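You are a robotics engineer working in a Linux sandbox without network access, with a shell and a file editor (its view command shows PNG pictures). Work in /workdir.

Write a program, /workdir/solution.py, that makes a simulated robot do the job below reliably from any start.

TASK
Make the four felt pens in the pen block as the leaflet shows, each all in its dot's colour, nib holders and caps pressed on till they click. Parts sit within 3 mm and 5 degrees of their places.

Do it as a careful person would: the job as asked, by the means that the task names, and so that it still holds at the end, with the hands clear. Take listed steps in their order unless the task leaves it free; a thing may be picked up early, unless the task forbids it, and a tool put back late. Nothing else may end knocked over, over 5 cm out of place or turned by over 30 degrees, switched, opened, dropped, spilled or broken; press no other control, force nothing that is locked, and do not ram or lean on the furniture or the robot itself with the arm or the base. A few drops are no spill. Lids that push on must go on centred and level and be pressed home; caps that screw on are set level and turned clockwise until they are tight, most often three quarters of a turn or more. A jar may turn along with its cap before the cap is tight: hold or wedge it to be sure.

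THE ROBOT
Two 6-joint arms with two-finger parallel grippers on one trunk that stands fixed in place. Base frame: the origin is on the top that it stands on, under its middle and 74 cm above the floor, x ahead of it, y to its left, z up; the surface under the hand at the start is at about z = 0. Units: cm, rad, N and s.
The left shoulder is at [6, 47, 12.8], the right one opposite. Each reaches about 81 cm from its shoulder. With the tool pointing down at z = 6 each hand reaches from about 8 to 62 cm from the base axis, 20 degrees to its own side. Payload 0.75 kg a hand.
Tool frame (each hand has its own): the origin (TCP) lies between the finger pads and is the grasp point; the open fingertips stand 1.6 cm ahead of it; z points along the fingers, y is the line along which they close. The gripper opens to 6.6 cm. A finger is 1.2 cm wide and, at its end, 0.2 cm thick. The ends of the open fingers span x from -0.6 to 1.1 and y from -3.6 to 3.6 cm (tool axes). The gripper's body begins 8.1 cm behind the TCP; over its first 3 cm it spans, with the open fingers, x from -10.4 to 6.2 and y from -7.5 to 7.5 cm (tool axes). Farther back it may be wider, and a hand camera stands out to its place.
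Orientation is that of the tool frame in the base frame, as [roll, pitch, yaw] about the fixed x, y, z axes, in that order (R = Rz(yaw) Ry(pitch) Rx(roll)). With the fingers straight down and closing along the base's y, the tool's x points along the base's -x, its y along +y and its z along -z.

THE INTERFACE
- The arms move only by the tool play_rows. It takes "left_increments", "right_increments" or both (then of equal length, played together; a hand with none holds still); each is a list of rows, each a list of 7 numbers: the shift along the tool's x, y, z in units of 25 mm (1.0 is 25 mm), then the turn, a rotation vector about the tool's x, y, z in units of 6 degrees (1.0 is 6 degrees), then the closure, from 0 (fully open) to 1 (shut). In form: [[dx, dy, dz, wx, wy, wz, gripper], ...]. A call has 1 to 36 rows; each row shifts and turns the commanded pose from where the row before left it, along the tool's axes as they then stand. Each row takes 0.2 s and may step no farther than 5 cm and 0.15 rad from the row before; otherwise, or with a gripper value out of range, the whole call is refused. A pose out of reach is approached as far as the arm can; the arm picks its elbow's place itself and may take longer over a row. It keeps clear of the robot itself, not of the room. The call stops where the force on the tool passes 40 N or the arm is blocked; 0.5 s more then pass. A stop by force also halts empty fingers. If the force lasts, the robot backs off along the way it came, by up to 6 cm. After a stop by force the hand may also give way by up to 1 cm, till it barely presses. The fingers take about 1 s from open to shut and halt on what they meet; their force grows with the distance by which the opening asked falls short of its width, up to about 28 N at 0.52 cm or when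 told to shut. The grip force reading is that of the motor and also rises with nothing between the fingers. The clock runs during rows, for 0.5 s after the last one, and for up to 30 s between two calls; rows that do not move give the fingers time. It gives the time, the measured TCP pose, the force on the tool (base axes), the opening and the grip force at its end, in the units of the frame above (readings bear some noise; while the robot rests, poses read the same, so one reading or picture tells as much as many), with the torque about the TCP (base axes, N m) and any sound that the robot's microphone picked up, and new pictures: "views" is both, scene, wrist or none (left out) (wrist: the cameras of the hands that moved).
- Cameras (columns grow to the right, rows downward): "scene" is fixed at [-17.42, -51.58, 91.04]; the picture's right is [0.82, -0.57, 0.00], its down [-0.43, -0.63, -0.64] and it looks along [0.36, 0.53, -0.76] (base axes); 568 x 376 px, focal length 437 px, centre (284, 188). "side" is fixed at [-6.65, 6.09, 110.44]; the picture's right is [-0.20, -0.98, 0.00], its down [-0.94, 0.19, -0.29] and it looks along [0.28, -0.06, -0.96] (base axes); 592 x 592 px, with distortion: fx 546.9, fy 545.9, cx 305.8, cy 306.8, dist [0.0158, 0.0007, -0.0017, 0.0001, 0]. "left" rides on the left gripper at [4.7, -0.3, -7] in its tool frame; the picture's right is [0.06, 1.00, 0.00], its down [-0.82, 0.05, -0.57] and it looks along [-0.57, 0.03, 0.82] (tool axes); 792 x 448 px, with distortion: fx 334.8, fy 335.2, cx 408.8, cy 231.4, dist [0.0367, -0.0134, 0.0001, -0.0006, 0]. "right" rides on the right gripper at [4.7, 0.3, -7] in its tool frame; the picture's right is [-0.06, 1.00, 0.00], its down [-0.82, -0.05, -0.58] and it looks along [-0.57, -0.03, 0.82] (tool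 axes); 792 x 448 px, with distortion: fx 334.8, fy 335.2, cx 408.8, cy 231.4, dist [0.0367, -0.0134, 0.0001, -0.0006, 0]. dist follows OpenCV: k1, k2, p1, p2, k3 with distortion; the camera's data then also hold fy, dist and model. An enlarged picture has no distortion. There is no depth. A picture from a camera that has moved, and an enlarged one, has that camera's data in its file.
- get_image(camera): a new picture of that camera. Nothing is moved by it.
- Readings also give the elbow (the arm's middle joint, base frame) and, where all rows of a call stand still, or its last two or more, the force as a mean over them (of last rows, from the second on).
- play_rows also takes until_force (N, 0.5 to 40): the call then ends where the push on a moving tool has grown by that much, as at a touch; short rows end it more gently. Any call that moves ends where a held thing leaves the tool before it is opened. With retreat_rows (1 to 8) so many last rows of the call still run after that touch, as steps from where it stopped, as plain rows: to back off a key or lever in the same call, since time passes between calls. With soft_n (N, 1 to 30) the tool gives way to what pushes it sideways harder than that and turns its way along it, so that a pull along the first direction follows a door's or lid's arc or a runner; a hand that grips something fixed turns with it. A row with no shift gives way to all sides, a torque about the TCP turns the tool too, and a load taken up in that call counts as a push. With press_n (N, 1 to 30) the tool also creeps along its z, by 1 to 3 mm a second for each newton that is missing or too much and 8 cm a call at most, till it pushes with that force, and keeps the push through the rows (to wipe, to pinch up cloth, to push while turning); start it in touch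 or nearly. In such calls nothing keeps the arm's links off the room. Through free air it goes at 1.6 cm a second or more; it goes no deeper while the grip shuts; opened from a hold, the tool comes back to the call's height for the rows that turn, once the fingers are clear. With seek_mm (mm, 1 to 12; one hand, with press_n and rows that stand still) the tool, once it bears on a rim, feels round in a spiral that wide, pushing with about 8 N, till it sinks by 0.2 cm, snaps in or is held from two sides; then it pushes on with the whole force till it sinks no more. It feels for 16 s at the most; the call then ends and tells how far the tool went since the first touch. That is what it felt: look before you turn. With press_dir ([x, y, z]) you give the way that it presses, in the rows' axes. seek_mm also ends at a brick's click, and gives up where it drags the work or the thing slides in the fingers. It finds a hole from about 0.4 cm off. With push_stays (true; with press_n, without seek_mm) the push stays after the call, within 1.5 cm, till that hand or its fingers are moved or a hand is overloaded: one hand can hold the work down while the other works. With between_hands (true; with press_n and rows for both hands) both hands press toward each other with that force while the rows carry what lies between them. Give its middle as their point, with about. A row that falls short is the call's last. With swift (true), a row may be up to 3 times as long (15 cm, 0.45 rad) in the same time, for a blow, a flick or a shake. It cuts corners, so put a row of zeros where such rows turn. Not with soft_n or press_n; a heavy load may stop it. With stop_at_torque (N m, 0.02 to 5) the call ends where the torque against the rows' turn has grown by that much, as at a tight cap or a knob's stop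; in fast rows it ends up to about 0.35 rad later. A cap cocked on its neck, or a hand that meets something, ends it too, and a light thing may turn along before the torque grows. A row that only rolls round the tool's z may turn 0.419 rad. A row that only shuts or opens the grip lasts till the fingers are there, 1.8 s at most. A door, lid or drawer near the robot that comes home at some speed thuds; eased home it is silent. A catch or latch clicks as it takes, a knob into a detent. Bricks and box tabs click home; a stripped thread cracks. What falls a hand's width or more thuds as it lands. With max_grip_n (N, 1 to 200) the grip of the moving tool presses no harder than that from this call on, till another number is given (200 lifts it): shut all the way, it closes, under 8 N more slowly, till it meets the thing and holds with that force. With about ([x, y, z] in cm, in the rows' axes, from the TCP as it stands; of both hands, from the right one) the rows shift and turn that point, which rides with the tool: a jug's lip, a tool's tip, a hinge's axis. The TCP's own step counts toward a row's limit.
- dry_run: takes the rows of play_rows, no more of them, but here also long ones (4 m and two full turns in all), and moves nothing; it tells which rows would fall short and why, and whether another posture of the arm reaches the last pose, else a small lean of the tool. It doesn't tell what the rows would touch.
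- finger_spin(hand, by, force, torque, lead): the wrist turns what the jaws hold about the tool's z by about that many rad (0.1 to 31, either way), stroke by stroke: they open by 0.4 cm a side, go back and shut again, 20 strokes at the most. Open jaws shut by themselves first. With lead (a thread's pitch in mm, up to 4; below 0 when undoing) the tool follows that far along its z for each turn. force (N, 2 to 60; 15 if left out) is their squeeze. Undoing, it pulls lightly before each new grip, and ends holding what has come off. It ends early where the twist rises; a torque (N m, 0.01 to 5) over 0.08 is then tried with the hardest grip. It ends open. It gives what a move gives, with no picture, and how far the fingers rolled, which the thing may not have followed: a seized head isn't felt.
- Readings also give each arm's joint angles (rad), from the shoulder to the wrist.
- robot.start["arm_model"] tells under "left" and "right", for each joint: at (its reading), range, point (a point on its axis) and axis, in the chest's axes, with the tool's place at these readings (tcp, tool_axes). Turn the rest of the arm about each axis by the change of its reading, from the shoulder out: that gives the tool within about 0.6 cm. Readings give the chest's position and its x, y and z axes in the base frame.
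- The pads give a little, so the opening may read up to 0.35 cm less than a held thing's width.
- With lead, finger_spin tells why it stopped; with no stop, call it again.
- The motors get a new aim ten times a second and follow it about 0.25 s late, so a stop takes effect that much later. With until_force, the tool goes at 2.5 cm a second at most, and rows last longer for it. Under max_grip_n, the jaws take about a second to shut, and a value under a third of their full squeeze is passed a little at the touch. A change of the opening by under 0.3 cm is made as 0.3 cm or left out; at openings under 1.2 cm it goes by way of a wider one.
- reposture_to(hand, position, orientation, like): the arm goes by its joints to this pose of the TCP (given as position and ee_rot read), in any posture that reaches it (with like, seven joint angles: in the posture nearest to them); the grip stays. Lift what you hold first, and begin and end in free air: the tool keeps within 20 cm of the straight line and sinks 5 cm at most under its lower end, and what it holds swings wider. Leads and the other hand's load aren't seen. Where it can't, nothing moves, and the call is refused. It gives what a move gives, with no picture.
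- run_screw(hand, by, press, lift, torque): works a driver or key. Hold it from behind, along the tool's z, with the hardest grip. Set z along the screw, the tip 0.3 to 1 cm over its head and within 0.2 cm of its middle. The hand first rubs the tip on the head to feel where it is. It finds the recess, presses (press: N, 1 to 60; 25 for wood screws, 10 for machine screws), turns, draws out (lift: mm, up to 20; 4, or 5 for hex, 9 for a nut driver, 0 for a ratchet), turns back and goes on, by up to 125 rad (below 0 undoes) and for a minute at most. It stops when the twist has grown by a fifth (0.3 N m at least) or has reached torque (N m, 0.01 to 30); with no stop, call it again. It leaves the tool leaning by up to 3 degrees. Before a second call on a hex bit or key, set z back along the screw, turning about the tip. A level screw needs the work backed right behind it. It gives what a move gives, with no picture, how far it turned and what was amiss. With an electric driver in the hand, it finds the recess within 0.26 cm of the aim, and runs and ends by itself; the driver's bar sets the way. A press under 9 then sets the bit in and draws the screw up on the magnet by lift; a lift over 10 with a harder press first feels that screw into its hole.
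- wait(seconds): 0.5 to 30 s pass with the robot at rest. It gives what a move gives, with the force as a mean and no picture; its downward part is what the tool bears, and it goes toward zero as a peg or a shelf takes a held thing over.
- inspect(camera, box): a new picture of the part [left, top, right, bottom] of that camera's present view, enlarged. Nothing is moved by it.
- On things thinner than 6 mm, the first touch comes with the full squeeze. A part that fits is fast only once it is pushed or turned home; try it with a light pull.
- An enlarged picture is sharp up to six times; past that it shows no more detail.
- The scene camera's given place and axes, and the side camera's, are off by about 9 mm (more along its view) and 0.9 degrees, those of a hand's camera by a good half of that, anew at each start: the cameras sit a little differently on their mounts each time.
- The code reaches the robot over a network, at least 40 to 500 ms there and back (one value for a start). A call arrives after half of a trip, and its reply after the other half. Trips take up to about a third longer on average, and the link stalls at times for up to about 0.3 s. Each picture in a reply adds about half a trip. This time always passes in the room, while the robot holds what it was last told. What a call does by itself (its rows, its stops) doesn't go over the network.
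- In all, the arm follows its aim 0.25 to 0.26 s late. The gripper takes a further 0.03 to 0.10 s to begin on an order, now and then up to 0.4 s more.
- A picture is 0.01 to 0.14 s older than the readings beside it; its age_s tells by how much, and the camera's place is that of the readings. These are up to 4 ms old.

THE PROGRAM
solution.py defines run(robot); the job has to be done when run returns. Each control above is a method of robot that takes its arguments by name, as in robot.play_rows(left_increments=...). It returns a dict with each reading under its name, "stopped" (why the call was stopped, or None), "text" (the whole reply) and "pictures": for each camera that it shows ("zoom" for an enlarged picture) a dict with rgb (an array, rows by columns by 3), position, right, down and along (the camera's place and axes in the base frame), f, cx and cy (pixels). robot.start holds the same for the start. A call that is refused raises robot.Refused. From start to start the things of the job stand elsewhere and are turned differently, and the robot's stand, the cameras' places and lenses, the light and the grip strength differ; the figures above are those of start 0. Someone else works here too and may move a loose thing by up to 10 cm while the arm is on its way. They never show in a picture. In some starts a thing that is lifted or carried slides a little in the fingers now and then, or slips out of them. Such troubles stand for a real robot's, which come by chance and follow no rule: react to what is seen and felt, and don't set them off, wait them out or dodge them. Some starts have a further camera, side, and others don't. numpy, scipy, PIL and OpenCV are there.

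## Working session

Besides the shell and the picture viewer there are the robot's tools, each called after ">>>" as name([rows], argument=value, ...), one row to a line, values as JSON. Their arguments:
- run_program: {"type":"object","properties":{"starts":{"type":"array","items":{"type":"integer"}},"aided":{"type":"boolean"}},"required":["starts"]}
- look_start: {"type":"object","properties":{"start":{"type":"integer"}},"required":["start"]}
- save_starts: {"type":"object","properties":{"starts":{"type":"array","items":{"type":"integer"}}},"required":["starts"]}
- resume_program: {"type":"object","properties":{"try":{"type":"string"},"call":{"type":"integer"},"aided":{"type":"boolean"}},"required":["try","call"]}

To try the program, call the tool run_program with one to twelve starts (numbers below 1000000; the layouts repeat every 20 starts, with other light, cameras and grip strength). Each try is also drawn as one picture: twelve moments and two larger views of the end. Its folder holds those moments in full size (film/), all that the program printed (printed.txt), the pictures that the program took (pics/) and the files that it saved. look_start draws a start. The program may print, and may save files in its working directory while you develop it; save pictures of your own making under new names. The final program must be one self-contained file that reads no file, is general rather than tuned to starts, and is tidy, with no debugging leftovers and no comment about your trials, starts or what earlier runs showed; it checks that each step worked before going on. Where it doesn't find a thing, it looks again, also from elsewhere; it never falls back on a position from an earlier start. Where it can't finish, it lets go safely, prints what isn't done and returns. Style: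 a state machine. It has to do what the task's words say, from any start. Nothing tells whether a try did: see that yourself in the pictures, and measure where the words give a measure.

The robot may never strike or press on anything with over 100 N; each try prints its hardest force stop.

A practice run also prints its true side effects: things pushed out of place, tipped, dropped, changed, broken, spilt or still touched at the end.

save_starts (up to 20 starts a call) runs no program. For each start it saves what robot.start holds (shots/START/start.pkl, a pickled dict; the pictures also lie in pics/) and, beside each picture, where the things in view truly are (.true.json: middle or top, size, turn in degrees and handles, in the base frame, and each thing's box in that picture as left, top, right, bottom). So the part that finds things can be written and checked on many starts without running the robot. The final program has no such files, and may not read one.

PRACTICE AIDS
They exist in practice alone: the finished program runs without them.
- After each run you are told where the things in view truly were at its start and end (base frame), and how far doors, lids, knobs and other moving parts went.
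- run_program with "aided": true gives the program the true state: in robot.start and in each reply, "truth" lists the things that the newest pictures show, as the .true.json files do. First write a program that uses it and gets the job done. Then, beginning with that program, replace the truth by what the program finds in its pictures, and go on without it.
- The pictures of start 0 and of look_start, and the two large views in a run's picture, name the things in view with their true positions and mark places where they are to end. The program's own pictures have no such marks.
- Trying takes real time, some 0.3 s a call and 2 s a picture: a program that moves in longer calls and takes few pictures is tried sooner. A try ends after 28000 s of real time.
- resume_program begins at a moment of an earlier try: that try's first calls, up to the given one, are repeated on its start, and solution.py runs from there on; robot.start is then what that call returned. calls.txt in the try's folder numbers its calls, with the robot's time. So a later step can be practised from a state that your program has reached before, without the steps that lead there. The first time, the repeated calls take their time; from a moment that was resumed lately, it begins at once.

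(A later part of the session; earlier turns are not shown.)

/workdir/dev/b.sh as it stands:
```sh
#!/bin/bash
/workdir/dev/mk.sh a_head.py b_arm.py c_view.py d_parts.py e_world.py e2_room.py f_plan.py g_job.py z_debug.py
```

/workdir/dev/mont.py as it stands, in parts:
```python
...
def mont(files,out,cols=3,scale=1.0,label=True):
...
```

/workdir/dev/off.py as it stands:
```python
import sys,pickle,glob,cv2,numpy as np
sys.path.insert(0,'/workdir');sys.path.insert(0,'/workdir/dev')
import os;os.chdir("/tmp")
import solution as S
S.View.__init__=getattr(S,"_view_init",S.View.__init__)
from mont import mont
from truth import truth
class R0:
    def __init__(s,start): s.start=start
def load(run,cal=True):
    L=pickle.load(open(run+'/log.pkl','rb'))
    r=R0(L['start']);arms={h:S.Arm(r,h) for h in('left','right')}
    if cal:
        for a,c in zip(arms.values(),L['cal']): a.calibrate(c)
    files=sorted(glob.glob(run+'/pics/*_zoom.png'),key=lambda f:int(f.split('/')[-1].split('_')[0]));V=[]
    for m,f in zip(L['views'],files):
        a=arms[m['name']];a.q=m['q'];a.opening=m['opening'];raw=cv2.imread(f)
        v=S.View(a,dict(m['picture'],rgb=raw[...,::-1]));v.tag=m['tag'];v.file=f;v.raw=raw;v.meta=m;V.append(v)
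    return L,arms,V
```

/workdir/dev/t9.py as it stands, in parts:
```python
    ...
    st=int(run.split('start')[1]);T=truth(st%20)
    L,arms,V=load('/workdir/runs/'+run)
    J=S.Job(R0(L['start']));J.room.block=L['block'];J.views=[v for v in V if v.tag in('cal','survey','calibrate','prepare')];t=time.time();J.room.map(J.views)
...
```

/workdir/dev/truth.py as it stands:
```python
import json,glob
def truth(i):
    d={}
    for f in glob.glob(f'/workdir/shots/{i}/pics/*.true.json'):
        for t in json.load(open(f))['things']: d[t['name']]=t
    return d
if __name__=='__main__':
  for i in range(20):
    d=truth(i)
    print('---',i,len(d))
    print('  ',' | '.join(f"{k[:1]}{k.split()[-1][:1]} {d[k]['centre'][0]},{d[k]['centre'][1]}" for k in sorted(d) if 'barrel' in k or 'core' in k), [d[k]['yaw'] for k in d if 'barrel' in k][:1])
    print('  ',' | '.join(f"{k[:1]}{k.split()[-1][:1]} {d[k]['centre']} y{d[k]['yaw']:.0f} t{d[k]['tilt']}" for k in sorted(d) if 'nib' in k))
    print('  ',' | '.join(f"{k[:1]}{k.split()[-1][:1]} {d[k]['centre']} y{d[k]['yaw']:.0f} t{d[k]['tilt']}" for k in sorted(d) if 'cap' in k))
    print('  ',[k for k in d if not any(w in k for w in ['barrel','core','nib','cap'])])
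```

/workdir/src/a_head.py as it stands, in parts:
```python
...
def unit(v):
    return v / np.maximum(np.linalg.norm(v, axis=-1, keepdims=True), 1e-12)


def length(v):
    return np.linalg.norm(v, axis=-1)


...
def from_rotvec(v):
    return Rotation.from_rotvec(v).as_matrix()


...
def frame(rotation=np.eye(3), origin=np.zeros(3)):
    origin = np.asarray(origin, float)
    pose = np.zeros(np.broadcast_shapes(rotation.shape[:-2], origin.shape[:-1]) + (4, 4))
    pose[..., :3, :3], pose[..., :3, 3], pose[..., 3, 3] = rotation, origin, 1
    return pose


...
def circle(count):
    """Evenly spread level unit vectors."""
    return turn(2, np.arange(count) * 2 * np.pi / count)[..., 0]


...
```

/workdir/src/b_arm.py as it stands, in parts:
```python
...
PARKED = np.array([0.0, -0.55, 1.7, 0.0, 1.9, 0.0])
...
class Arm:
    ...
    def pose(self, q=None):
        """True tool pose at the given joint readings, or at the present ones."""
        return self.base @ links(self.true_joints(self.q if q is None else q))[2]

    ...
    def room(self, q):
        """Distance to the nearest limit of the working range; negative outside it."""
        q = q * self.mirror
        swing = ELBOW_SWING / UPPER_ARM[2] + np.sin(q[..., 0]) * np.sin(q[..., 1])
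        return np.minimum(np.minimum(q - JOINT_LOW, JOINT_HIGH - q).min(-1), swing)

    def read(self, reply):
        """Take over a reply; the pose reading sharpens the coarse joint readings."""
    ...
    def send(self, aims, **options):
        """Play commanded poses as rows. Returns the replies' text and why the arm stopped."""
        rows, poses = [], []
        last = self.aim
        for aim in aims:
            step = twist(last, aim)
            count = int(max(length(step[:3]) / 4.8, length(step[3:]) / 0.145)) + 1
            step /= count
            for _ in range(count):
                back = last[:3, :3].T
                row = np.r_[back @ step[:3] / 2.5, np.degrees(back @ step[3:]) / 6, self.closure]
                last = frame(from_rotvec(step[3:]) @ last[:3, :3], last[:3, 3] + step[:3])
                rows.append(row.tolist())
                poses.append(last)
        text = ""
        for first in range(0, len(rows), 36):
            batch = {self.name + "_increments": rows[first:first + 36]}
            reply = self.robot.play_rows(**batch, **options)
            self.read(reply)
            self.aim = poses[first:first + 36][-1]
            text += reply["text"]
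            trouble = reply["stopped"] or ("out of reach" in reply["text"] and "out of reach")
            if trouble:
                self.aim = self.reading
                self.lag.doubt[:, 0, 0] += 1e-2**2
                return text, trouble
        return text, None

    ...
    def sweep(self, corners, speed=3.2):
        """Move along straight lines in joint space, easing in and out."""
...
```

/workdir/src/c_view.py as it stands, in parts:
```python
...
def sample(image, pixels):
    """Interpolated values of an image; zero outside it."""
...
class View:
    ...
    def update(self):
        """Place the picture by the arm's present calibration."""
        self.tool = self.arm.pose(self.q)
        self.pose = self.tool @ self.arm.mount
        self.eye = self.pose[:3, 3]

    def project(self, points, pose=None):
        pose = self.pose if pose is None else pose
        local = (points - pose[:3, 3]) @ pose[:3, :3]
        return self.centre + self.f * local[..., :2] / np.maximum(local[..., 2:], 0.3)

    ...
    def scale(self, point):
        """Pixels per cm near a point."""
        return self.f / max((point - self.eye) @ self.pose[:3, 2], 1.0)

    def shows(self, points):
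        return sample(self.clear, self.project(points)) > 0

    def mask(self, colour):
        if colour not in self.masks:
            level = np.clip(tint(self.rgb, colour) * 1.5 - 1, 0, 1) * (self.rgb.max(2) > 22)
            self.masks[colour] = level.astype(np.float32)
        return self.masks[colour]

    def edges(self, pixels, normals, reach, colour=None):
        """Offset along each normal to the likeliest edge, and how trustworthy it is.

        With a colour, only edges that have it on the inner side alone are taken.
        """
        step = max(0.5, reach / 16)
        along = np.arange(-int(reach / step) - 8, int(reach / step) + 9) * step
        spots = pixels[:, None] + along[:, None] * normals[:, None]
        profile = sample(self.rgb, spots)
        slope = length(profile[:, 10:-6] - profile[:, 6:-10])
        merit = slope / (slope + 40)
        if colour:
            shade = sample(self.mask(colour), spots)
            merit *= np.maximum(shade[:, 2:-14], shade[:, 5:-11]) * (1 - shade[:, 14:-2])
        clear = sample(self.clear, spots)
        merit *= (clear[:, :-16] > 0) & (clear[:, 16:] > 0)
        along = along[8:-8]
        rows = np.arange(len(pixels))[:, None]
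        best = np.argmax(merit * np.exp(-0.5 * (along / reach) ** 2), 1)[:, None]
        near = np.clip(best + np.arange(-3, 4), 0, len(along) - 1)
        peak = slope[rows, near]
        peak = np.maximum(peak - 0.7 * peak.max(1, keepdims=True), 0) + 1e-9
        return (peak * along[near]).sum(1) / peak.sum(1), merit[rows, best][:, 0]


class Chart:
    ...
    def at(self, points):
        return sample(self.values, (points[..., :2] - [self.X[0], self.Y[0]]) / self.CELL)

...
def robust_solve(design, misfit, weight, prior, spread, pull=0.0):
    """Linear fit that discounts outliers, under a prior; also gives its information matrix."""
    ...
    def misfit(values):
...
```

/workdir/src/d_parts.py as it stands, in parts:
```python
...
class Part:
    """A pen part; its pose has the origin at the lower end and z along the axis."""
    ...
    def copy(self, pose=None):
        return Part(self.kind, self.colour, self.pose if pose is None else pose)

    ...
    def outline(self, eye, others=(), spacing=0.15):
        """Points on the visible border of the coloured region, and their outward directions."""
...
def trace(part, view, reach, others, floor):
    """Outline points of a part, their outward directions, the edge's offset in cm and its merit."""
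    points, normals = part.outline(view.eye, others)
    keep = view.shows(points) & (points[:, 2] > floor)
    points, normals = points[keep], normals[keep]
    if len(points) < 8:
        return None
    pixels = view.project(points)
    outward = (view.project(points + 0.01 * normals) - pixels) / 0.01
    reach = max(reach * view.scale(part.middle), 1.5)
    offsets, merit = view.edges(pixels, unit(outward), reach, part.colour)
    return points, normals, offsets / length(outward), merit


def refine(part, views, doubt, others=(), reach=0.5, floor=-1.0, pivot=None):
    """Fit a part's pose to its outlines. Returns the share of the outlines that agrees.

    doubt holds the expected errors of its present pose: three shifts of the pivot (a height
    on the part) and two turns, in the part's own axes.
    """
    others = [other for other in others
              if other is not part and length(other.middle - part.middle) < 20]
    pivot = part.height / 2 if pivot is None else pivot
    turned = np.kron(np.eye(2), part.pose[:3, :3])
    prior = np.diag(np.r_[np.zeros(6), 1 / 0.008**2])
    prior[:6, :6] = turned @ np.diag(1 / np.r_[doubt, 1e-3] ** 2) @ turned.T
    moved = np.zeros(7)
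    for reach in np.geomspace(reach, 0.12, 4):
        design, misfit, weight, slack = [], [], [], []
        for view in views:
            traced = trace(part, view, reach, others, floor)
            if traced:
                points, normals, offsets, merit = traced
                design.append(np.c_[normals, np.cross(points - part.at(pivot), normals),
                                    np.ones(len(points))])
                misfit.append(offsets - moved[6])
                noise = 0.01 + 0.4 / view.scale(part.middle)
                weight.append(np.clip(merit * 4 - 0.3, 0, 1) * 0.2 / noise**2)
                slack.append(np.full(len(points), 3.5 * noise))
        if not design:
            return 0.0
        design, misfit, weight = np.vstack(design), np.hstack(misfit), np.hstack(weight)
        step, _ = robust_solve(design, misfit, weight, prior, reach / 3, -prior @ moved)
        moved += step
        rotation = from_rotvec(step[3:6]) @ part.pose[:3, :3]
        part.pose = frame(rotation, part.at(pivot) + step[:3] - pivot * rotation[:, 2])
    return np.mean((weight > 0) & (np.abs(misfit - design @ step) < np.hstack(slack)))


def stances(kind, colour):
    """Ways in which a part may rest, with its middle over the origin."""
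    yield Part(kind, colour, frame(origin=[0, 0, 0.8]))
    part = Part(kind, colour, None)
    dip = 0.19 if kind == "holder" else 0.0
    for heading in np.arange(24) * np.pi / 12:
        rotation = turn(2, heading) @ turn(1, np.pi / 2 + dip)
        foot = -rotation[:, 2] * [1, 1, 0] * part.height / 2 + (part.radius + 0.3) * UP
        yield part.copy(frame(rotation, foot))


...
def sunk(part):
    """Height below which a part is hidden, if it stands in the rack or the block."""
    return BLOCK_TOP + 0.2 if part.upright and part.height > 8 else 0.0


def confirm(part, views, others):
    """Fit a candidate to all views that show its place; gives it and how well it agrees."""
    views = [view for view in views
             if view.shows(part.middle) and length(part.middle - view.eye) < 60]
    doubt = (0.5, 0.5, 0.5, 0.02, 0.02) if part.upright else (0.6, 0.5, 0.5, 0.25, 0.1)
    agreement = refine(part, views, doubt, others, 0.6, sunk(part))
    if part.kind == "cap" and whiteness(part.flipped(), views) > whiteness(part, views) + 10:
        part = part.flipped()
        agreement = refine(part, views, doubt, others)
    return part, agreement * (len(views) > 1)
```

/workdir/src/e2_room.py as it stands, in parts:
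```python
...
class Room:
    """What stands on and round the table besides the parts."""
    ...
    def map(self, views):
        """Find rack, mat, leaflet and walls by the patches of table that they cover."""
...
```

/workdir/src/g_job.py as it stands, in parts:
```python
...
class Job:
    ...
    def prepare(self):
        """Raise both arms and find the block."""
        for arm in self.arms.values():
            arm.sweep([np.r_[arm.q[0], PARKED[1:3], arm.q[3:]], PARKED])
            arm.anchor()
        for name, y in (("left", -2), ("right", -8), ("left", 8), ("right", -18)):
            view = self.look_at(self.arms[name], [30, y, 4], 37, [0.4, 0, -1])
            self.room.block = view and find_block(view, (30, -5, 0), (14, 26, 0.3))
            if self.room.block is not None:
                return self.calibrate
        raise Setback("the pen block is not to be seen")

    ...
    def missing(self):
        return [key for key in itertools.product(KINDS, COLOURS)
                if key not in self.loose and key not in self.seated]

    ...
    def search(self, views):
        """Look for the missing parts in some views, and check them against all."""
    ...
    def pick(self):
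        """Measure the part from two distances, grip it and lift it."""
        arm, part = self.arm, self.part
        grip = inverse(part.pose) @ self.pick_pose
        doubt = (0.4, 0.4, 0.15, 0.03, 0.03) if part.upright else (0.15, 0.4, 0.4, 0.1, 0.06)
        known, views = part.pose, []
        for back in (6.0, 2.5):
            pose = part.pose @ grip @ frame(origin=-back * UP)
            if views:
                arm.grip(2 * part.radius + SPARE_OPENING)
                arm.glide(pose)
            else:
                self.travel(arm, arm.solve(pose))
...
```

```bash
cd /workdir; cat runs/012_start0/notes.txt; cat dev/mont.py; ls runs/012_start0/pics | tail -12
```

```text
v-1 == prepare None cpu 0 
v0 == calibrate None cpu 1 
v16 == survey  cpu 5 
v24 == choose  cpu 13 
v24 == pick blue barrel cpu 13 left lean 0 roll 0 h 7.0
v25 pick blue barrel 0.65 [ 0.09 -0.54 -0.01] [-0.06  0.11  0.99]
v26 pick blue barrel 0.71 [ 0.18 -0.56  0.03] [-0.08  0.12  0.99]
v26 grip 1.87 [-0.02 -0.11  0.01] [-0.04 -0.00 -0.09]
v26 == place blue barrel cpu 13 
v26 lookouts [2.00 0.00 0.00] 0.90 [-1.50  2.60  0.00] 0.85
v27 held 0.76 [-0.45  0.85  0.20  0.11  0.06  0.00]
v28 held 0.75 [ 0.01  0.01  0.00  0.00 -0.00  0.00]
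v28 marks [[ 0.03 -0.02 -0.00]
 [ 0.03 -0.02 -0.00]] [[ 0.05  0.01 -0.00]
 [ 0.05 -0.01 -0.00]
 [ 0.06 -0.04 -0.00]
 [ 0.04 -0.01 -0.00]
 [ 0.06 -0.03 -0.00]]
v28 above [0.01 0.05 0.31]
v29 down [ 0.03 -0.12 -0.71] 
v29 seat [-0.00 -0.03  0.13]
v30 == choose  cpu 13 
v30 == pick green barrel cpu 13 left lean 15 roll 3 h 7.0
v31 pick green barrel 0.12 [ 0.32  0.07 -0.03] [ 0.01 -0.00  1.00]
v31 cpu 13.43
import sys, numpy as np, cv2
def mont(files,out,cols=3,scale=1.0,label=True):
    ims=[]
    for f in files:
        a=cv2.imread(f) if isinstance(f,str) else f
        if scale!=1: a=cv2.resize(a,None,fx=scale,fy=scale,interpolation=cv2.INTER_AREA if scale<1 else cv2.INTER_CUBIC)
        if label and isinstance(f,str): cv2.putText(a,f.split('/')[-1][:-4],(3,14),0,0.5,(255,0,255),1)
        ims.append(a)
    H=max(a.shape[0] for a in ims);W=max(a.shape[1] for a in ims)
    rows=(len(ims)+cols-1)//cols
    o=np.zeros((rows*H,cols*W,3),np.uint8)
    for k,a in enumerate(ims): o[(k//cols)*H:(k//cols)*H+a.shape[0],(k%cols)*W:(k%cols)*W+a.shape[1]]=a
    cv2.imwrite(out,o)
if __name__=='__main__':
    mont(sys.argv[4:],sys.argv[1],int(sys.argv[2]),float(sys.argv[3]))
079_zoom.json
079_zoom.png
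087_zoom.json
087_zoom.png
089_zoom.json
089_zoom.png
094_zoom.json
094_zoom.png
099_zoom.json
099_zoom.png
103_zoom.json
103_zoom.png
```

```bash
cd /workdir/dev; cat > ov.py <<'E'
# overlay: python3 ov.py run first last [scale] ; draws the known parts (at next view's state) on the views
import sys
from off import *
def draw(v,meta,col=(255,0,255)):
    im=v.raw.copy()
    parts=[S.Part(*p) for p in meta['parts']]
    if meta['in_hand'] is not None and v.meta['in_hand'] is not None:
        parts.append(S.Part(*meta['part'],v.tool@meta['in_hand']))
    for p in parts:
        if not v.shows(p.ends).any(): continue
        pts,_=p.outline(v.eye,[o for o in parts if o is not p],0.25)
        pts=pts[pts[:,2]>S.sunk(p)]
        for x,y in v.project(pts): cv2.circle(im,(int(round(x)),int(round(y))),1,col,-1)
    return im
if __name__=='__main__':
    run='/workdir/runs/'+sys.argv[1];L,arms,V=load(run)
    idx=[]
    for a in sys.argv[2].split(','):
        b=a.split('-');idx+=list(range(int(b[0]),int(b[-1])+1))
    ims=[]
    for i in idx:
        im=draw(V[i],V[min(i+1,len(V)-1)].meta if V[min(i+1,len(V)-1)].tag==V[i].tag else V[i].meta) if len(sys.argv)<6 else V[i].raw.copy()
        cv2.putText(im,'%d %s'%(i,V[i].tag),(3,24),0,0.9,(255,0,255),2);ims.append(im)
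    mont(ims,'/tmp/ov.png',int(sys.argv[4]) if len(sys.argv)>4 else 2,float(sys.argv[3]) if len(sys.argv)>3 else 0.75)
E
python3 ov.py 012_start0 25-31 0.8
```

```text
(no output)
```

View /tmp/ov.png

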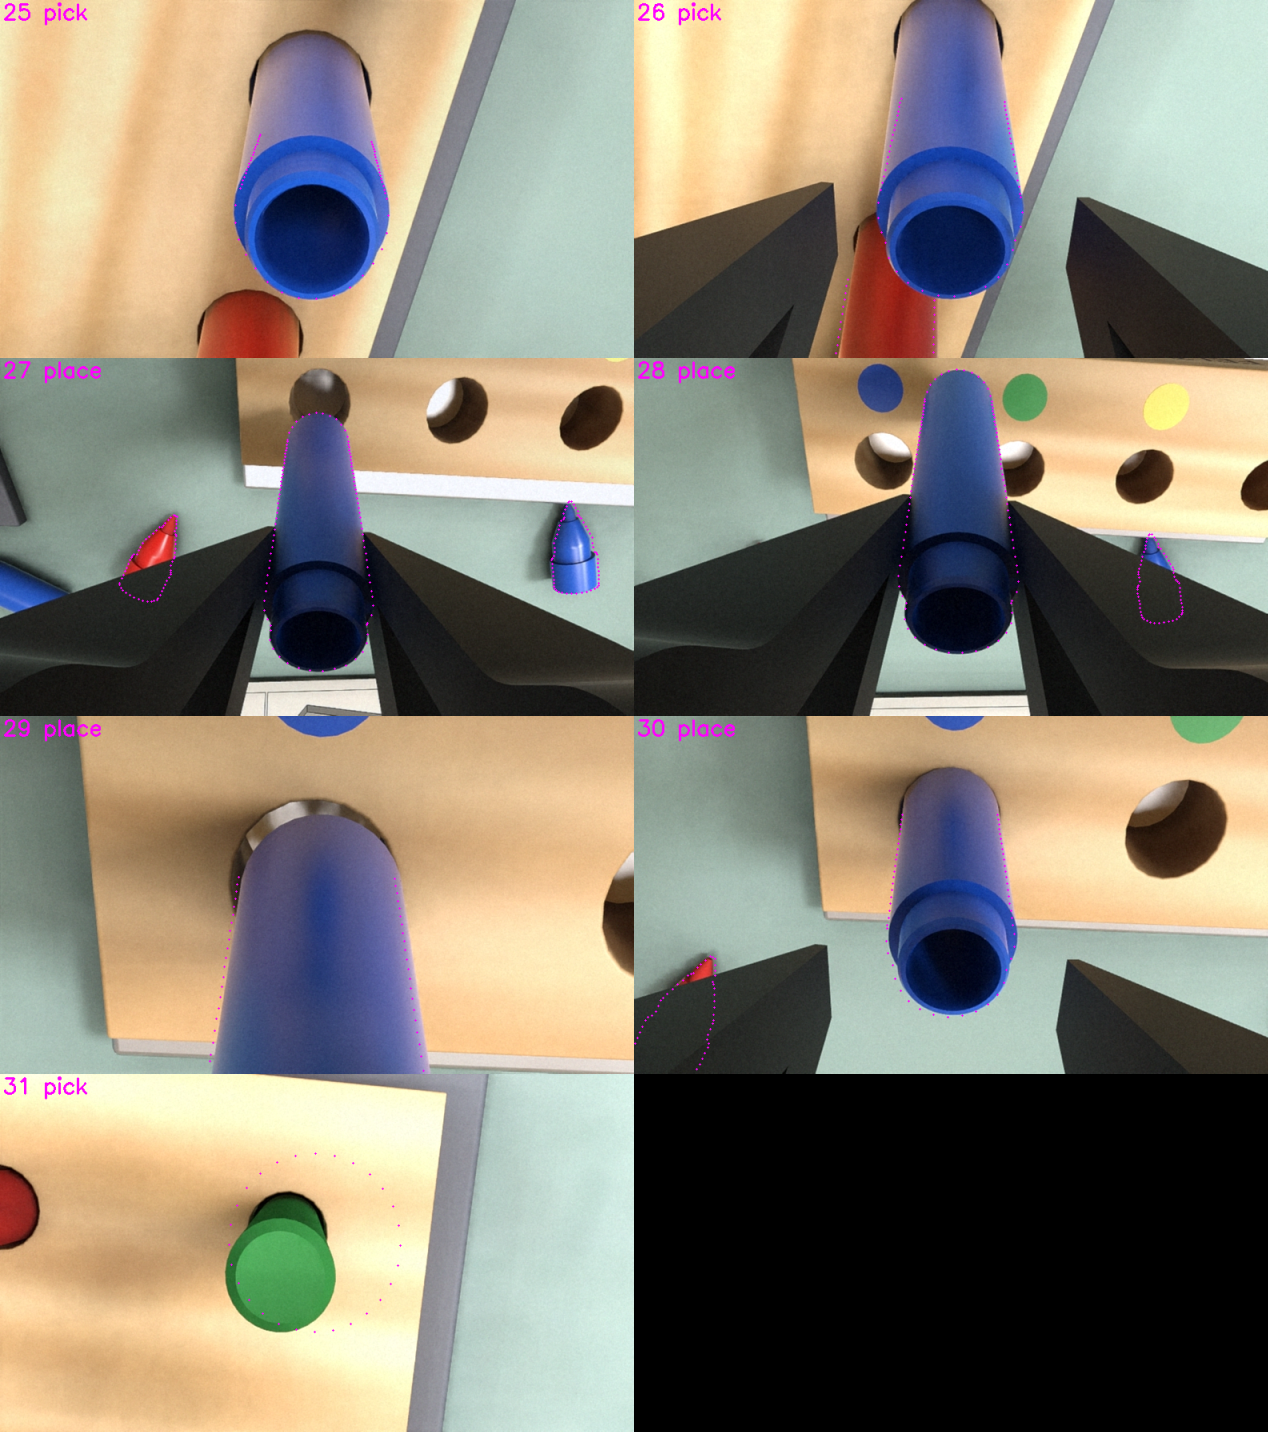

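```bash
cd /workdir/dev; cat t9.py truth.py; cat > t10.py <<'E'
import sys
from off import *
run='/workdir/runs/'+sys.argv[1];L,arms,V=load(run)
V=[v for v in V if v.tag in('prepare','calibrate','survey')]
for v in V:v.update()
job=S.Job.__new__(S.Job);job.arms=arms;job.room=S.Room(arms.values());job.room.block=L['block'];job.room.rack,job.room.mat,job.room.leaflet,job.room.walls=L['room']
job.views=V;job.loose={};job.seated={}
oc=S.confirm
def c2(part,views,others):
    p,a=oc(part,views,others)
    if p.colour==sys.argv[2] and a>0.4: print('  ',p,p.upright,p.middle,p.axis,'%.2f'%a)
    return p,a
S.confirm=c2
for i,v in list(enumerate(V))[::-1]:
    print(i);job.search([v])
    if not job.missing():break
E
python3 t10.py 012_start0 green
```

```text
from off import *
import time
np.set_printoptions(precision=2,suppress=True,linewidth=200)
name={'barrel':'pen barrel','core':'ink core','holder':'nib holder','cap':'jumbo cap'}
for run in sys.argv[1:]:
    st=int(run.split('start')[1]);T=truth(st%20)
    L,arms,V=load('/workdir/runs/'+run)
    J=S.Job(R0(L['start']));J.room.block=L['block'];J.views=[v for v in V if v.tag in('cal','survey','calibrate','prepare')];t=time.time();J.room.map(J.views)
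    cf=S.confirm;AG={}
    def cf2(*a):
        r=cf(*a);AG[id(r[0])]=r[1];ALL.append(r);return r
    ALL=[];S.confirm=cf2
    J.search([v for v in J.views[::-1]]);S.confirm=cf
    print(run,'%.1fs'%(time.time()-t),'missing',J.missing(),'best rejected',sorted([round(float(a),2) for p,a in ALL if T.get(p.colour+' '+name[p.kind]) and S.length(p.middle-T[p.colour+' '+name[p.kind]]['centre'])>1.5])[-4:])
    print('   ',' '.join('%s%s %.2f/%.1f'%(p.colour[0],p.kind[:2],AG[id(p)],S.length(p.middle-T[p.colour+' '+name[p.kind]]['centre'])) for p in J.parts()))
import json,glob
def truth(i):
    d={}
    for f in glob.glob(f'/workdir/shots/{i}/pics/*.true.json'):
        for t in json.load(open(f))['things']: d[t['name']]=t
    return d
if __name__=='__main__':
  for i in range(20):
    d=truth(i)
    print('---',i,len(d))
    print('  ',' | '.join(f"{k[:1]}{k.split()[-1][:1]} {d[k]['centre'][0]},{d[k]['centre'][1]}" for k in sorted(d) if 'barrel' in k or 'core' in k), [d[k]['yaw'] for k in d if 'barrel' in k][:1])
    print('  ',' | '.join(f"{k[:1]}{k.split()[-1][:1]} {d[k]['centre']} y{d[k]['yaw']:.0f} t{d[k]['tilt']}" for k in sorted(d) if 'nib' in k))
    print('  ',' | '.join(f"{k[:1]}{k.split()[-1][:1]} {d[k]['centre']} y{d[k]['yaw']:.0f} t{d[k]['tilt']}" for k in sorted(d) if 'cap' in k))
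    print('  ',[k for k in d if not any(w in k for w in ['barrel','core','nib','cap'])])
24
   green barrel True [30.48 29.67  5.23] [0.01 0.01 1.00] 0.94
   green core True [30.58 29.62  4.99] [0.00 0.03 1.00] 0.94
   green holder True [30.61 30.08  5.03] [0.01 0.03 1.00] 0.65
   green cap False [30.99 30.96  3.85] [0.30 0.94 0.15] 0.57
23
   green barrel True [21.12 43.96  5.79] [ 0.00 -0.00  1.00] 0.49
22
   green barrel True [21.11 43.96  5.78] [-0.00 -0.00  1.00] 0.64
21
20
   green holder True [ 23.24 -30.35   3.03] [-0.01 -0.00  1.00] 0.98
   green cap False [ 22.05 -30.73   1.87] [-0.92 -0.33  0.22] 0.42
19
   green cap True [ 30.30 -25.19   2.89] [-0.01  0.01  1.00] 0.69
18
17
16
15
14
13
12
11
10
9
8
7
6
5
4
```

```bash
cd /workdir; python3 - <<'E'
p='src/c_view.py';s=open(p).read()
s=s.replace('''    def edges(self, pixels, normals, reach, colour=None):
        """Offset along each normal to the likeliest edge, and how trustworthy it is.

        With a colour, only edges that have it on the inner side alone are taken.
        """''','''    def edges(self, pixels, normals, reach, colour=None, sheen=0.0):
        """Offset along each normal to the likeliest edge, and how trustworthy it is.

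        With a colour, only edges that have it on the inner side alone are taken; it may begin
        only some pixels (sheen) inside, as glossy parts mirror their surroundings at the rim.
        """''')
s=s.replace('''            merit *= np.maximum(shade[:, 2:-14], shade[:, 5:-11]) * (1 - shade[:, 14:-2])
''','''            deep = sample(self.mask(colour), spots[:, 8:-8] - sheen * normals[:, None])
            merit *= np.max([shade[:, 2:-14], shade[:, 5:-11], deep], 0) * (1 - shade[:, 14:-2])
''')
open(p,'w').write(s)
p='src/d_parts.py';s=open(p).read()
s=s.replace('''    reach = max(reach * view.scale(part.middle), 1.5)
    offsets, merit = view.edges(pixels, unit(outward), reach, part.colour)
''','''    scale = view.scale(part.middle)
    offsets, merit = view.edges(pixels, unit(outward), max(reach * scale, 1.5), part.colour,
                                0.28 * scale)
''')
a=s.index('    prior = np.diag(np.r_[np.zeros(6)');b=s.index('    for reach in np.geomspace')
s=s[:a]+'''    prior = turned @ np.diag(1 / np.r_[doubt, 1e-3] ** 2) @ turned.T
    moved = np.zeros(6)
'''+s[b:]
s=s.replace('''                design.append(np.c_[normals, np.cross(points - part.at(pivot), normals),
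                                    np.ones(len(points))])
                misfit.append(offsets - moved[6])
''','''                design.append(np.c_[normals, np.cross(points - part.at(pivot), normals)])
                misfit.append(offsets)
''')
s=s.replace("step[3:6]","step[3:]")
s=s.replace("* 0.2 / noise**2","* 0.06 / noise**2")
open(p,'w').write(s)
p='src/g_job.py';s=open(p).read()
s=s.replace("arm.sweep([np.r_[arm.q[0], PARKED[1:3], arm.q[3:]], PARKED])","arm.sweep([np.r_[arm.q[0], -0.4, 1.5, arm.q[3:]], PARKED])")
s=s.replace("(0.4, 0.4, 0.15, 0.03, 0.03)","(0.4, 0.4, 0.15, 0.01, 0.01)")
open(p,'w').write(s)
E
dev/b.sh; cd dev; python3 t9.py 012_start0 009_start0 009_start6 009_start13 009_start31 008_start11
cat > t11.py <<'E'
from off import *
from ov import draw
L,arms,V=load('/workdir/runs/012_start0')
P=[S.Part(*p) for p in V[25].meta['parts']];p=[x for x in P if str(x)=='blue barrel'][0];k=p.pose
for vs in ([V[25]],[V[26]],V[25:27]):
    p.pose=k;print(S.refine(p,vs,(0.4,0.4,0.15,0.01,0.01),P,0.6,S.sunk(p)),p.at(7),p.axis)
mont([draw(v,dict(parts=[(x.kind,x.colour,x.pose) for x in P],in_hand=None)) for v in V[25:27]],'/tmp/ov.png',2,0.8)
E
python3 t11.py
```

```text
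1540 ../solution.py
012_start0 7.9s missing [] best rejected [0.73, 0.81, 0.91, 0.93]
    rho 0.99/0.3 gba 0.95/0.5 bho 0.95/0.5 rco 0.98/0.6 rba 0.96/0.6 yco 0.99/0.4 yba 0.85/0.7 gco 0.88/0.5 bco 0.94/0.5 yca 0.91/0.4 bca 0.93/0.4 yho 0.98/0.4 gho 0.99/0.3 rca 0.95/0.4 gca 0.69/0.4 bba 0.83/0.5
009_start0 6.8s missing [] best rejected [0.7, 0.7, 0.76, 0.82]
    rho 0.98/0.4 yca 0.89/0.4 bca 0.96/0.4 yho 0.99/0.4 gho 0.99/0.4 rca 0.98/0.4 bho 0.95/0.4 yco 0.98/0.4 gba 0.99/0.5 gco 0.70/17.2 bco 0.97/0.5 rba 0.90/0.6 rco 1.00/0.6 yba 0.72/0.6 bba 0.78/0.5 gca 0.72/0.4
009_start6 6.8s missing [] best rejected [0.67, 0.71, 0.77, 0.89]
    rho 0.98/0.8 yho 0.98/0.7 yca 0.80/0.6 gca 0.97/0.7 gho 0.93/0.8 bho 0.98/0.7 rca 0.94/0.6 bca 0.82/0.6 rba 0.83/0.4 yco 0.99/0.4 gba 0.96/0.4 bco 0.92/0.4 rco 0.99/0.4 yba 0.83/0.5 bba 0.98/0.4 gco 0.89/0.6
009_start13 5.8s missing [] best rejected [0.51, 0.57, 0.71, 0.8]
    rho 0.92/0.5 yho 0.98/0.5 yca 0.65/0.6 gho 0.96/0.5 gca 0.82/0.5 rca 0.97/0.5 bho 0.96/0.6 bca 0.94/0.5 rco 0.96/0.4 yco 1.00/0.4 bco 1.00/0.3 rba 1.00/0.3 gba 0.99/0.4 yba 0.95/0.5 gco 0.92/0.3 bba 0.94/0.4
009_start31 7.2s missing [] best rejected [0.79, 0.8, 0.81, 0.82]
    rca 0.99/0.4 rho 0.99/0.3 bho 0.98/0.6 yca 0.99/0.2 yho 0.98/0.4 gho 0.94/0.4 bca 0.87/0.1 rba 0.83/0.2 yco 0.93/0.2 gba 0.89/0.2 gca 0.68/0.3 rco 0.96/0.3 yba 0.80/0.4 gco 0.83/0.3 bco 0.93/0.3 bba 0.91/0.3
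008_start11 7.5s missing [] best rejected [0.73, 0.75, 0.77, 0.8]
    rho 1.00/0.4 rca 0.99/0.4 bho 0.95/0.5 yho 0.99/0.4 yca 0.99/0.2 gho 0.96/0.4 bca 0.88/0.1 yco 0.81/0.6 bco 0.94/0.4 gca 0.77/0.4 rba 0.87/0.2 gba 0.85/0.3 rco 1.00/0.5 yba 0.86/0.5 gco 0.89/0.4 bba 0.67/0.4
0.7816091954022989 [29.13 39.53  7.52] [-0.02  0.00  1.00]
0.7444444444444445 [29.14 39.50  7.59] [-0.01  0.00  1.00]
0.7692307692307693 [29.12 39.55  7.63] [-0.01  0.01  1.00]
```

```bash
cd /workdir/dev; cat > t12.py <<'E'
from off import *
from ov import draw
np.set_printoptions(precision=1,suppress=True,linewidth=200)
name={'barrel':'pen barrel','core':'ink core','holder':'nib holder','cap':'jumbo cap'}
ims=[]
for run in sys.argv[1:]:
    st=int(run.split('start')[1]);T=truth(st%20)
    L,arms,V=load('/workdir/runs/'+run)
    J=S.Job(R0(L['start']));J.room.block=L['block'];J.views=[v for v in V if v.tag in('cal','survey','calibrate','prepare')];J.room.map(J.views)
    cf=S.confirm;ALL=[]
    def cf2(p,vs,o):
        r=cf(p,vs,o);ALL.append(r+(list(o),));return r
    S.confirm=cf2
    J.search([v for v in J.views[::-1]]);S.confirm=cf
    for p,a,o in ALL:
        t=T.get(p.colour+' '+name[p.kind])
        if a>0.69 and t and S.length(p.middle-t['centre'])>1.5:
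            near=min(T,key=lambda k:S.length(p.middle-T[k]['centre']))
            vs=[v for v in J.views if v.shows(p.middle) and S.length(p.middle-v.eye)<60]
            print(run,p,p.upright,p.middle,'%.2f'%a,near,T[near]['centre'],len(vs))
            if a>0.8:
              for v in sorted(vs,key=lambda v:-v.scale(p.middle))[:3]:
                im=draw(v,dict(parts=[(p.kind,p.colour,p.pose)],in_hand=None));c=v.project(p.middle).astype(int)
                im=cv2.copyMakeBorder(im,60,60,60,60,0)[c[1]:c[1]+120,c[0]:c[0]+120];ims.append(cv2.resize(im,None,fx=1.7,fy=1.7))
mont(ims,'/tmp/ov.png',6)
E
python3 t12.py 012_start0 009_start0 009_start6
```

```text
012_start0 red cap False [ 35.2 -10.2   1.0] 0.73 red nib holder [35.1, -10.6, 0.9] 17
012_start0 green core True [30.8 29.7  5.0] 0.91 green pen barrel [30.9, 29.4, 5.3] 8
012_start0 yellow holder True [28.3 44.5  4.9] 0.81 yellow pen barrel [28.8, 44.2, 5.3] 4
012_start0 blue core True [29.0 39.7  5.0] 0.93 blue pen barrel [29.5, 39.3, 5.3] 6
012_start0 yellow holder False [ 32.5 -33.9   2.1] 0.69 yellow jumbo cap [32.6, -33.9, 1.8] 6
009_start0 red cap False [ 34.8 -10.7   1.0] 0.70 red nib holder [35.1, -10.6, 0.9] 8
009_start0 yellow holder False [ 32.5 -33.9   2.0] 0.76 yellow jumbo cap [32.6, -33.9, 1.8] 6
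009_start0 blue holder False [ 37.1 -18.0   1.1] 0.82 blue jumbo cap [37.6, -18.1, 1.1] 6
009_start0 green core True [30.6 28.4  5.3] 0.70 green pen barrel [30.9, 29.4, 5.3] 8
009_start6 red holder True [ 32.9 -48.8   2.5] 0.71 red nib holder [31.5, -49.5, 0.9] 2
009_start6 green holder False [ 32.8 -27.2   1.8] 0.77 green jumbo cap [32.0, -26.7, 1.8] 9
009_start6 blue cap False [ 34.8 -40.6   1.2] 0.89 blue nib holder [33.8, -40.3, 1.6] 4
```

View /tmp/ov.png

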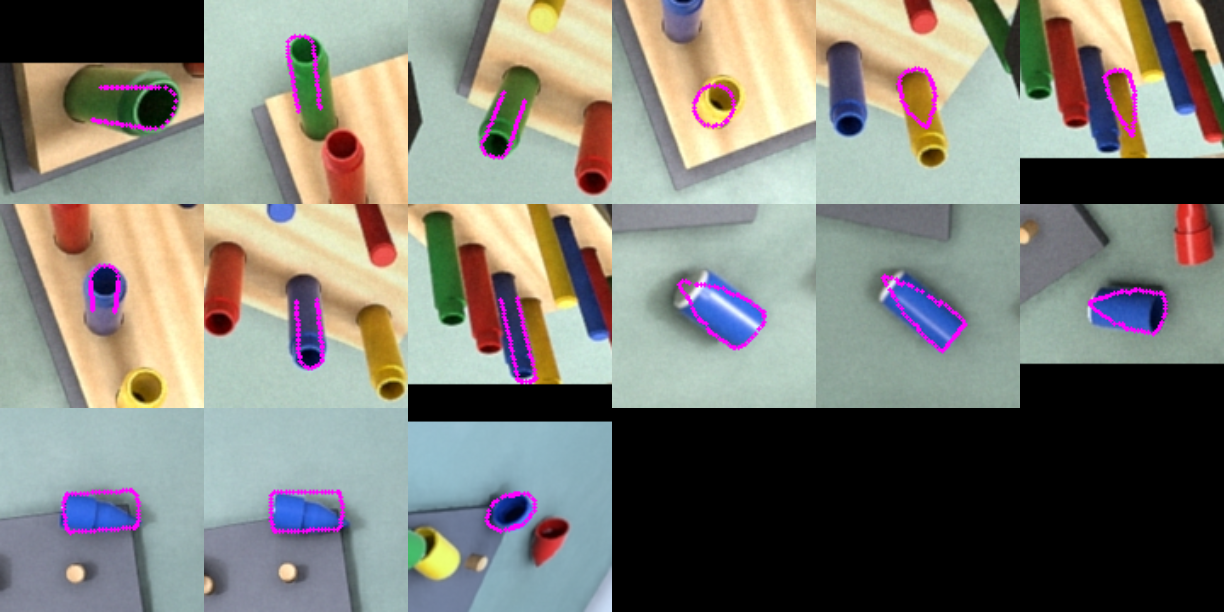

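```bash
cd /workdir; python3 - <<'E'
p='src/d_parts.py';s=open(p).read()
a=s.index('def refine(');b=s.index('def stances(')
s=s[:a]+'''def agreement(part, views, others, floor):
    """Share of a part's outline that the views bear out; each view may be off by a small shift."""
    borne, total = 0.0, 1e-9
    for view in views:
        traced = trace(part, view, 0.5, others, floor)
        if traced:
            _, normals, offsets, merit = traced
            scale = view.scale(part.middle)
            slack, sharp = 0.06 + 0.5 / scale, merit > 0.1
            shift, _ = robust_solve(normals, offsets, sharp / len(sharp), 0.04 * np.eye(3), slack)
            borne += scale**2 * np.sum(sharp & (np.abs(offsets - normals @ shift) < slack))
            total += scale**2 * len(sharp)
    return borne / total


def refine(part, views, doubt, others=(), reach=0.5, floor=-1.0, pivot=None):
    """Fit a part's pose to its outlines, and give their agreement.

    doubt holds the expected errors of its present pose: three shifts of the pivot (a height
    on the part) and two turns, in the part's own axes.
    """
    others = [other for other in others
              if other is not part and length(other.middle - part.middle) < 20]
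    pivot = part.height / 2 if pivot is None else pivot
    turned = np.kron(np.eye(2), part.pose[:3, :3])
    prior = turned @ np.diag(1 / np.r_[doubt, 1e-3] ** 2) @ turned.T
    moved = np.zeros(6)
    for reach in np.geomspace(reach, 0.15, 4):
        design, misfit, weight = [], [], []
        for view in views:
            traced = trace(part, view, reach, others, floor)
            if traced:
                points, normals, offsets, merit = traced
                design.append(np.c_[normals, np.cross(points - part.at(pivot), normals)])
                misfit.append(offsets)
                noise = 0.01 + 0.4 / view.scale(part.middle)
                weight.append(np.clip(merit * 4 - 0.3, 0, 1) * 0.06 / noise**2)
        if not design:
            return 0.0
        step, _ = robust_solve(np.vstack(design), np.hstack(misfit), np.hstack(weight), prior,
                               reach / 3, -prior @ moved)
        moved += step
        rotation = from_rotvec(step[3:]) @ part.pose[:3, :3]
        part.pose = frame(rotation, part.at(pivot) + step[:3] - pivot * rotation[:, 2])
    return agreement(part, views, others, floor)


'''+s[b:]
s=s.replace('''    agreement = refine(part, views, doubt, others, 0.6, sunk(part))
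    if part.kind''','''    score = refine(part, views, doubt, others, 0.6, sunk(part))
    if part.kind''').replace("        agreement = refine(part, views, doubt, others)\n    return part, agreement *","        score = refine(part, views, doubt, others)\n    return part, score *")
open(p,'w').write(s)
p='src/g_job.py';s=open(p).read()
s=s.replace("agreement","score")
open(p,'w').write(s)
E
dev/b.sh; cd dev; python3 t9.py 012_start0 009_start0 009_start6 009_start13 009_start31 008_start11; python3 t11.py
```

```text
1554 ../solution.py
012_start0 10.5s missing [] best rejected [0.43, 0.46, 0.46, 0.51]
    rho 0.93/0.3 gba 0.78/0.5 bho 0.85/0.5 rco 0.93/0.6 rba 0.89/0.6 yco 0.98/0.4 yba 0.80/0.7 gco 0.94/0.5 bco 0.95/0.5 yca 0.90/0.4 bca 0.89/0.4 yho 0.87/0.4 gho 0.86/0.3 rca 0.84/0.4 gca 0.65/0.4 bba 0.71/0.5
009_start0 8.1s missing [] best rejected [0.44, 0.47, 0.49, 0.51]
    rho 0.92/0.4 yca 0.83/0.4 bca 0.85/0.4 yho 0.86/0.4 gho 0.84/0.4 rca 0.87/0.4 bho 0.85/0.4 yco 0.98/0.4 gba 0.92/0.5 bco 0.95/0.5 rba 0.85/0.6 rco 0.97/0.6 yba 0.69/0.6 gco 0.84/0.6 bba 0.65/0.5 gca 0.67/0.4
009_start6 7.5s missing [] best rejected [0.43, 0.44, 0.47, 0.52]
    rho 0.92/0.8 yho 0.94/0.7 yca 0.71/0.6 gho 0.79/0.8 gca 0.74/0.7 bho 0.88/0.7 rca 0.89/0.6 bca 0.64/0.6 rba 0.77/0.4 yco 0.94/0.4 gba 0.93/0.4 bco 0.91/0.4 rco 0.98/0.4 yba 0.67/0.5 bba 0.77/0.4 gco 0.93/0.6
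009_start13 7.0s missing [] best rejected [0.36, 0.42, 0.43, 0.55]
    rho 0.82/0.5 yho 0.97/0.5 yca 0.67/0.6 gho 0.96/0.5 gca 0.76/0.5 rca 0.94/0.5 bca 0.84/0.5 bho 0.73/0.6 rco 0.97/0.4 yco 1.00/0.4 bco 1.00/0.3 rba 0.97/0.4 gba 0.95/0.4 yba 0.86/0.5 gco 0.89/0.3 bba 0.75/0.4
009_start31 8.5s missing [('cap', 'green')] best rejected [0.49, 0.51, 0.52, 0.56]
    rca 0.92/0.4 rho 0.92/0.3 bho 0.92/0.6 yho 0.81/0.4 yca 0.78/0.2 gho 0.77/0.4 bca 0.79/0.1 rba 0.66/0.2 yco 0.97/0.2 gba 0.83/0.2 rco 0.91/0.3 yba 0.74/0.4 gco 0.81/0.3 bco 0.88/0.3 bba 0.66/0.3
008_start11 7.6s missing [('barrel', 'blue')] best rejected [0.46, 0.49, 0.49, 0.53]
    rho 0.93/0.4 rca 0.88/0.4 bho 0.86/0.5 yho 0.86/0.4 yca 0.81/0.2 gho 0.79/0.4 bca 0.82/0.1 yco 0.94/0.6 bco 0.94/0.4 gca 0.68/0.4 rba 0.85/0.2 gba 0.78/0.3 rco 0.90/0.5 yba 0.85/0.5 gco 0.93/0.4
0.6477272727272715 [29.14 39.52  7.49] [-0.02  0.00  1.00]
0.7608695652173896 [29.15 39.49  7.58] [-0.01  0.00  1.00]
0.7112228088108151 [29.14 39.52  7.59] [-0.02  0.01  1.00]
```

```bash
cd /workdir; sed -i 's/if score > 0.62 and apart/if score > 0.57 and apart/; s/            if score < 0.5:/            if score < 0.35:/' src/g_job.py; dev/b.sh
```

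```text
1554 ../solution.py
```

>>> run_program(starts=[0])

```text
start 0: the program ran to its end; ended at 558 s after 318 calls; force stops 1, the hardest at 45 N; side effects: barrel red is still touched; nib red is still touched; picture: runs/013_start0/film.png
truly, at the start (base frame, cm): red pen barrel middle [30.2, 34.3, 5.3], turned -82.0 degrees; red ink core middle [22.6, 38.3, 5.7], turned -82.0 degrees; yellow pen barrel middle [28.8, 44.2, 5.3], turned -82.0 degrees; yellow ink core middle [23.9, 28.4, 5.7], turned -82.0 degrees; green pen barrel middle [30.9, 29.4, 5.3], turned -82.0 degrees; green ink core middle [21.9, 43.3, 5.7], turned -82.0 degrees; blue pen barrel middle [29.5, 39.3, 5.3], turned -82.0 degrees; blue ink core middle [23.3, 33.4, 5.7], turned -82.0 degrees; red nib holder middle [35.1, -10.6, 0.9], turned 151.0 degrees; red jumbo cap middle [15.3, -13.4, 1.1], turned 97.0 degrees; yellow nib holder middle [23.8, -22.9, 1.6], turned 100.0 degrees; yellow jumbo cap middle [32.6, -33.9, 1.8], turned 0.0 degrees; green nib holder middle [23.5, -30.5, 3.1], turned -90.0 degrees; green jumbo cap middle [30.5, -25.5, 2.8], turned -90.0 degrees; blue nib holder middle [33.6, 10.3, 0.8], turned 147.0 degrees; blue jumbo cap middle [37.6, -18.1, 1.1], turned 57.0 degrees
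truly, at the end (base frame, cm): red pen barrel middle [27.3, 11.9, 5.5], turned 48.0 degrees; red ink core middle [27.3, 12.0, 6.3], turned 47.0 degrees; yellow pen barrel middle [27.3, 7.0, 5.5], turned 26.0 degrees; yellow ink core middle [27.3, 7.0, 6.3], turned 74.0 degrees; green pen barrel middle [27.5, 2.1, 5.5], turned 75.0 degrees; green ink core middle [36.7, 6.7, 1.7], turned -177.0 degrees; blue pen barrel middle [27.3, -2.8, 5.5], turned 38.0 degrees; blue ink core middle [27.3, -2.8, 6.3], turned 38.0 degrees; red nib holder middle [27.0, 12.2, 11.3], turned 58.0 degrees; red jumbo cap middle [15.3, -13.4, 1.1], turned 97.0 degrees; yellow nib holder middle [23.8, -22.9, 1.6], turned 100.0 degrees; yellow jumbo cap middle [32.6, -33.9, 1.8], turned 0.0 degrees; green nib holder middle [23.5, -30.5, 3.1], turned -90.0 degrees; green jumbo cap middle [30.5, -25.5, 2.8], turned -90.0 degrees; blue nib holder middle [33.9, 9.9, 1.0], turned -71.0 degrees; blue jumbo cap middle [37.6, -18.1, 1.1], turned 57.0 degrees
the left arm stopped: stopped in row 5 (left hand): the force on the tool passed its limit at 45 N (the readings are from after the stop); the commanded pose is now the measured one
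```

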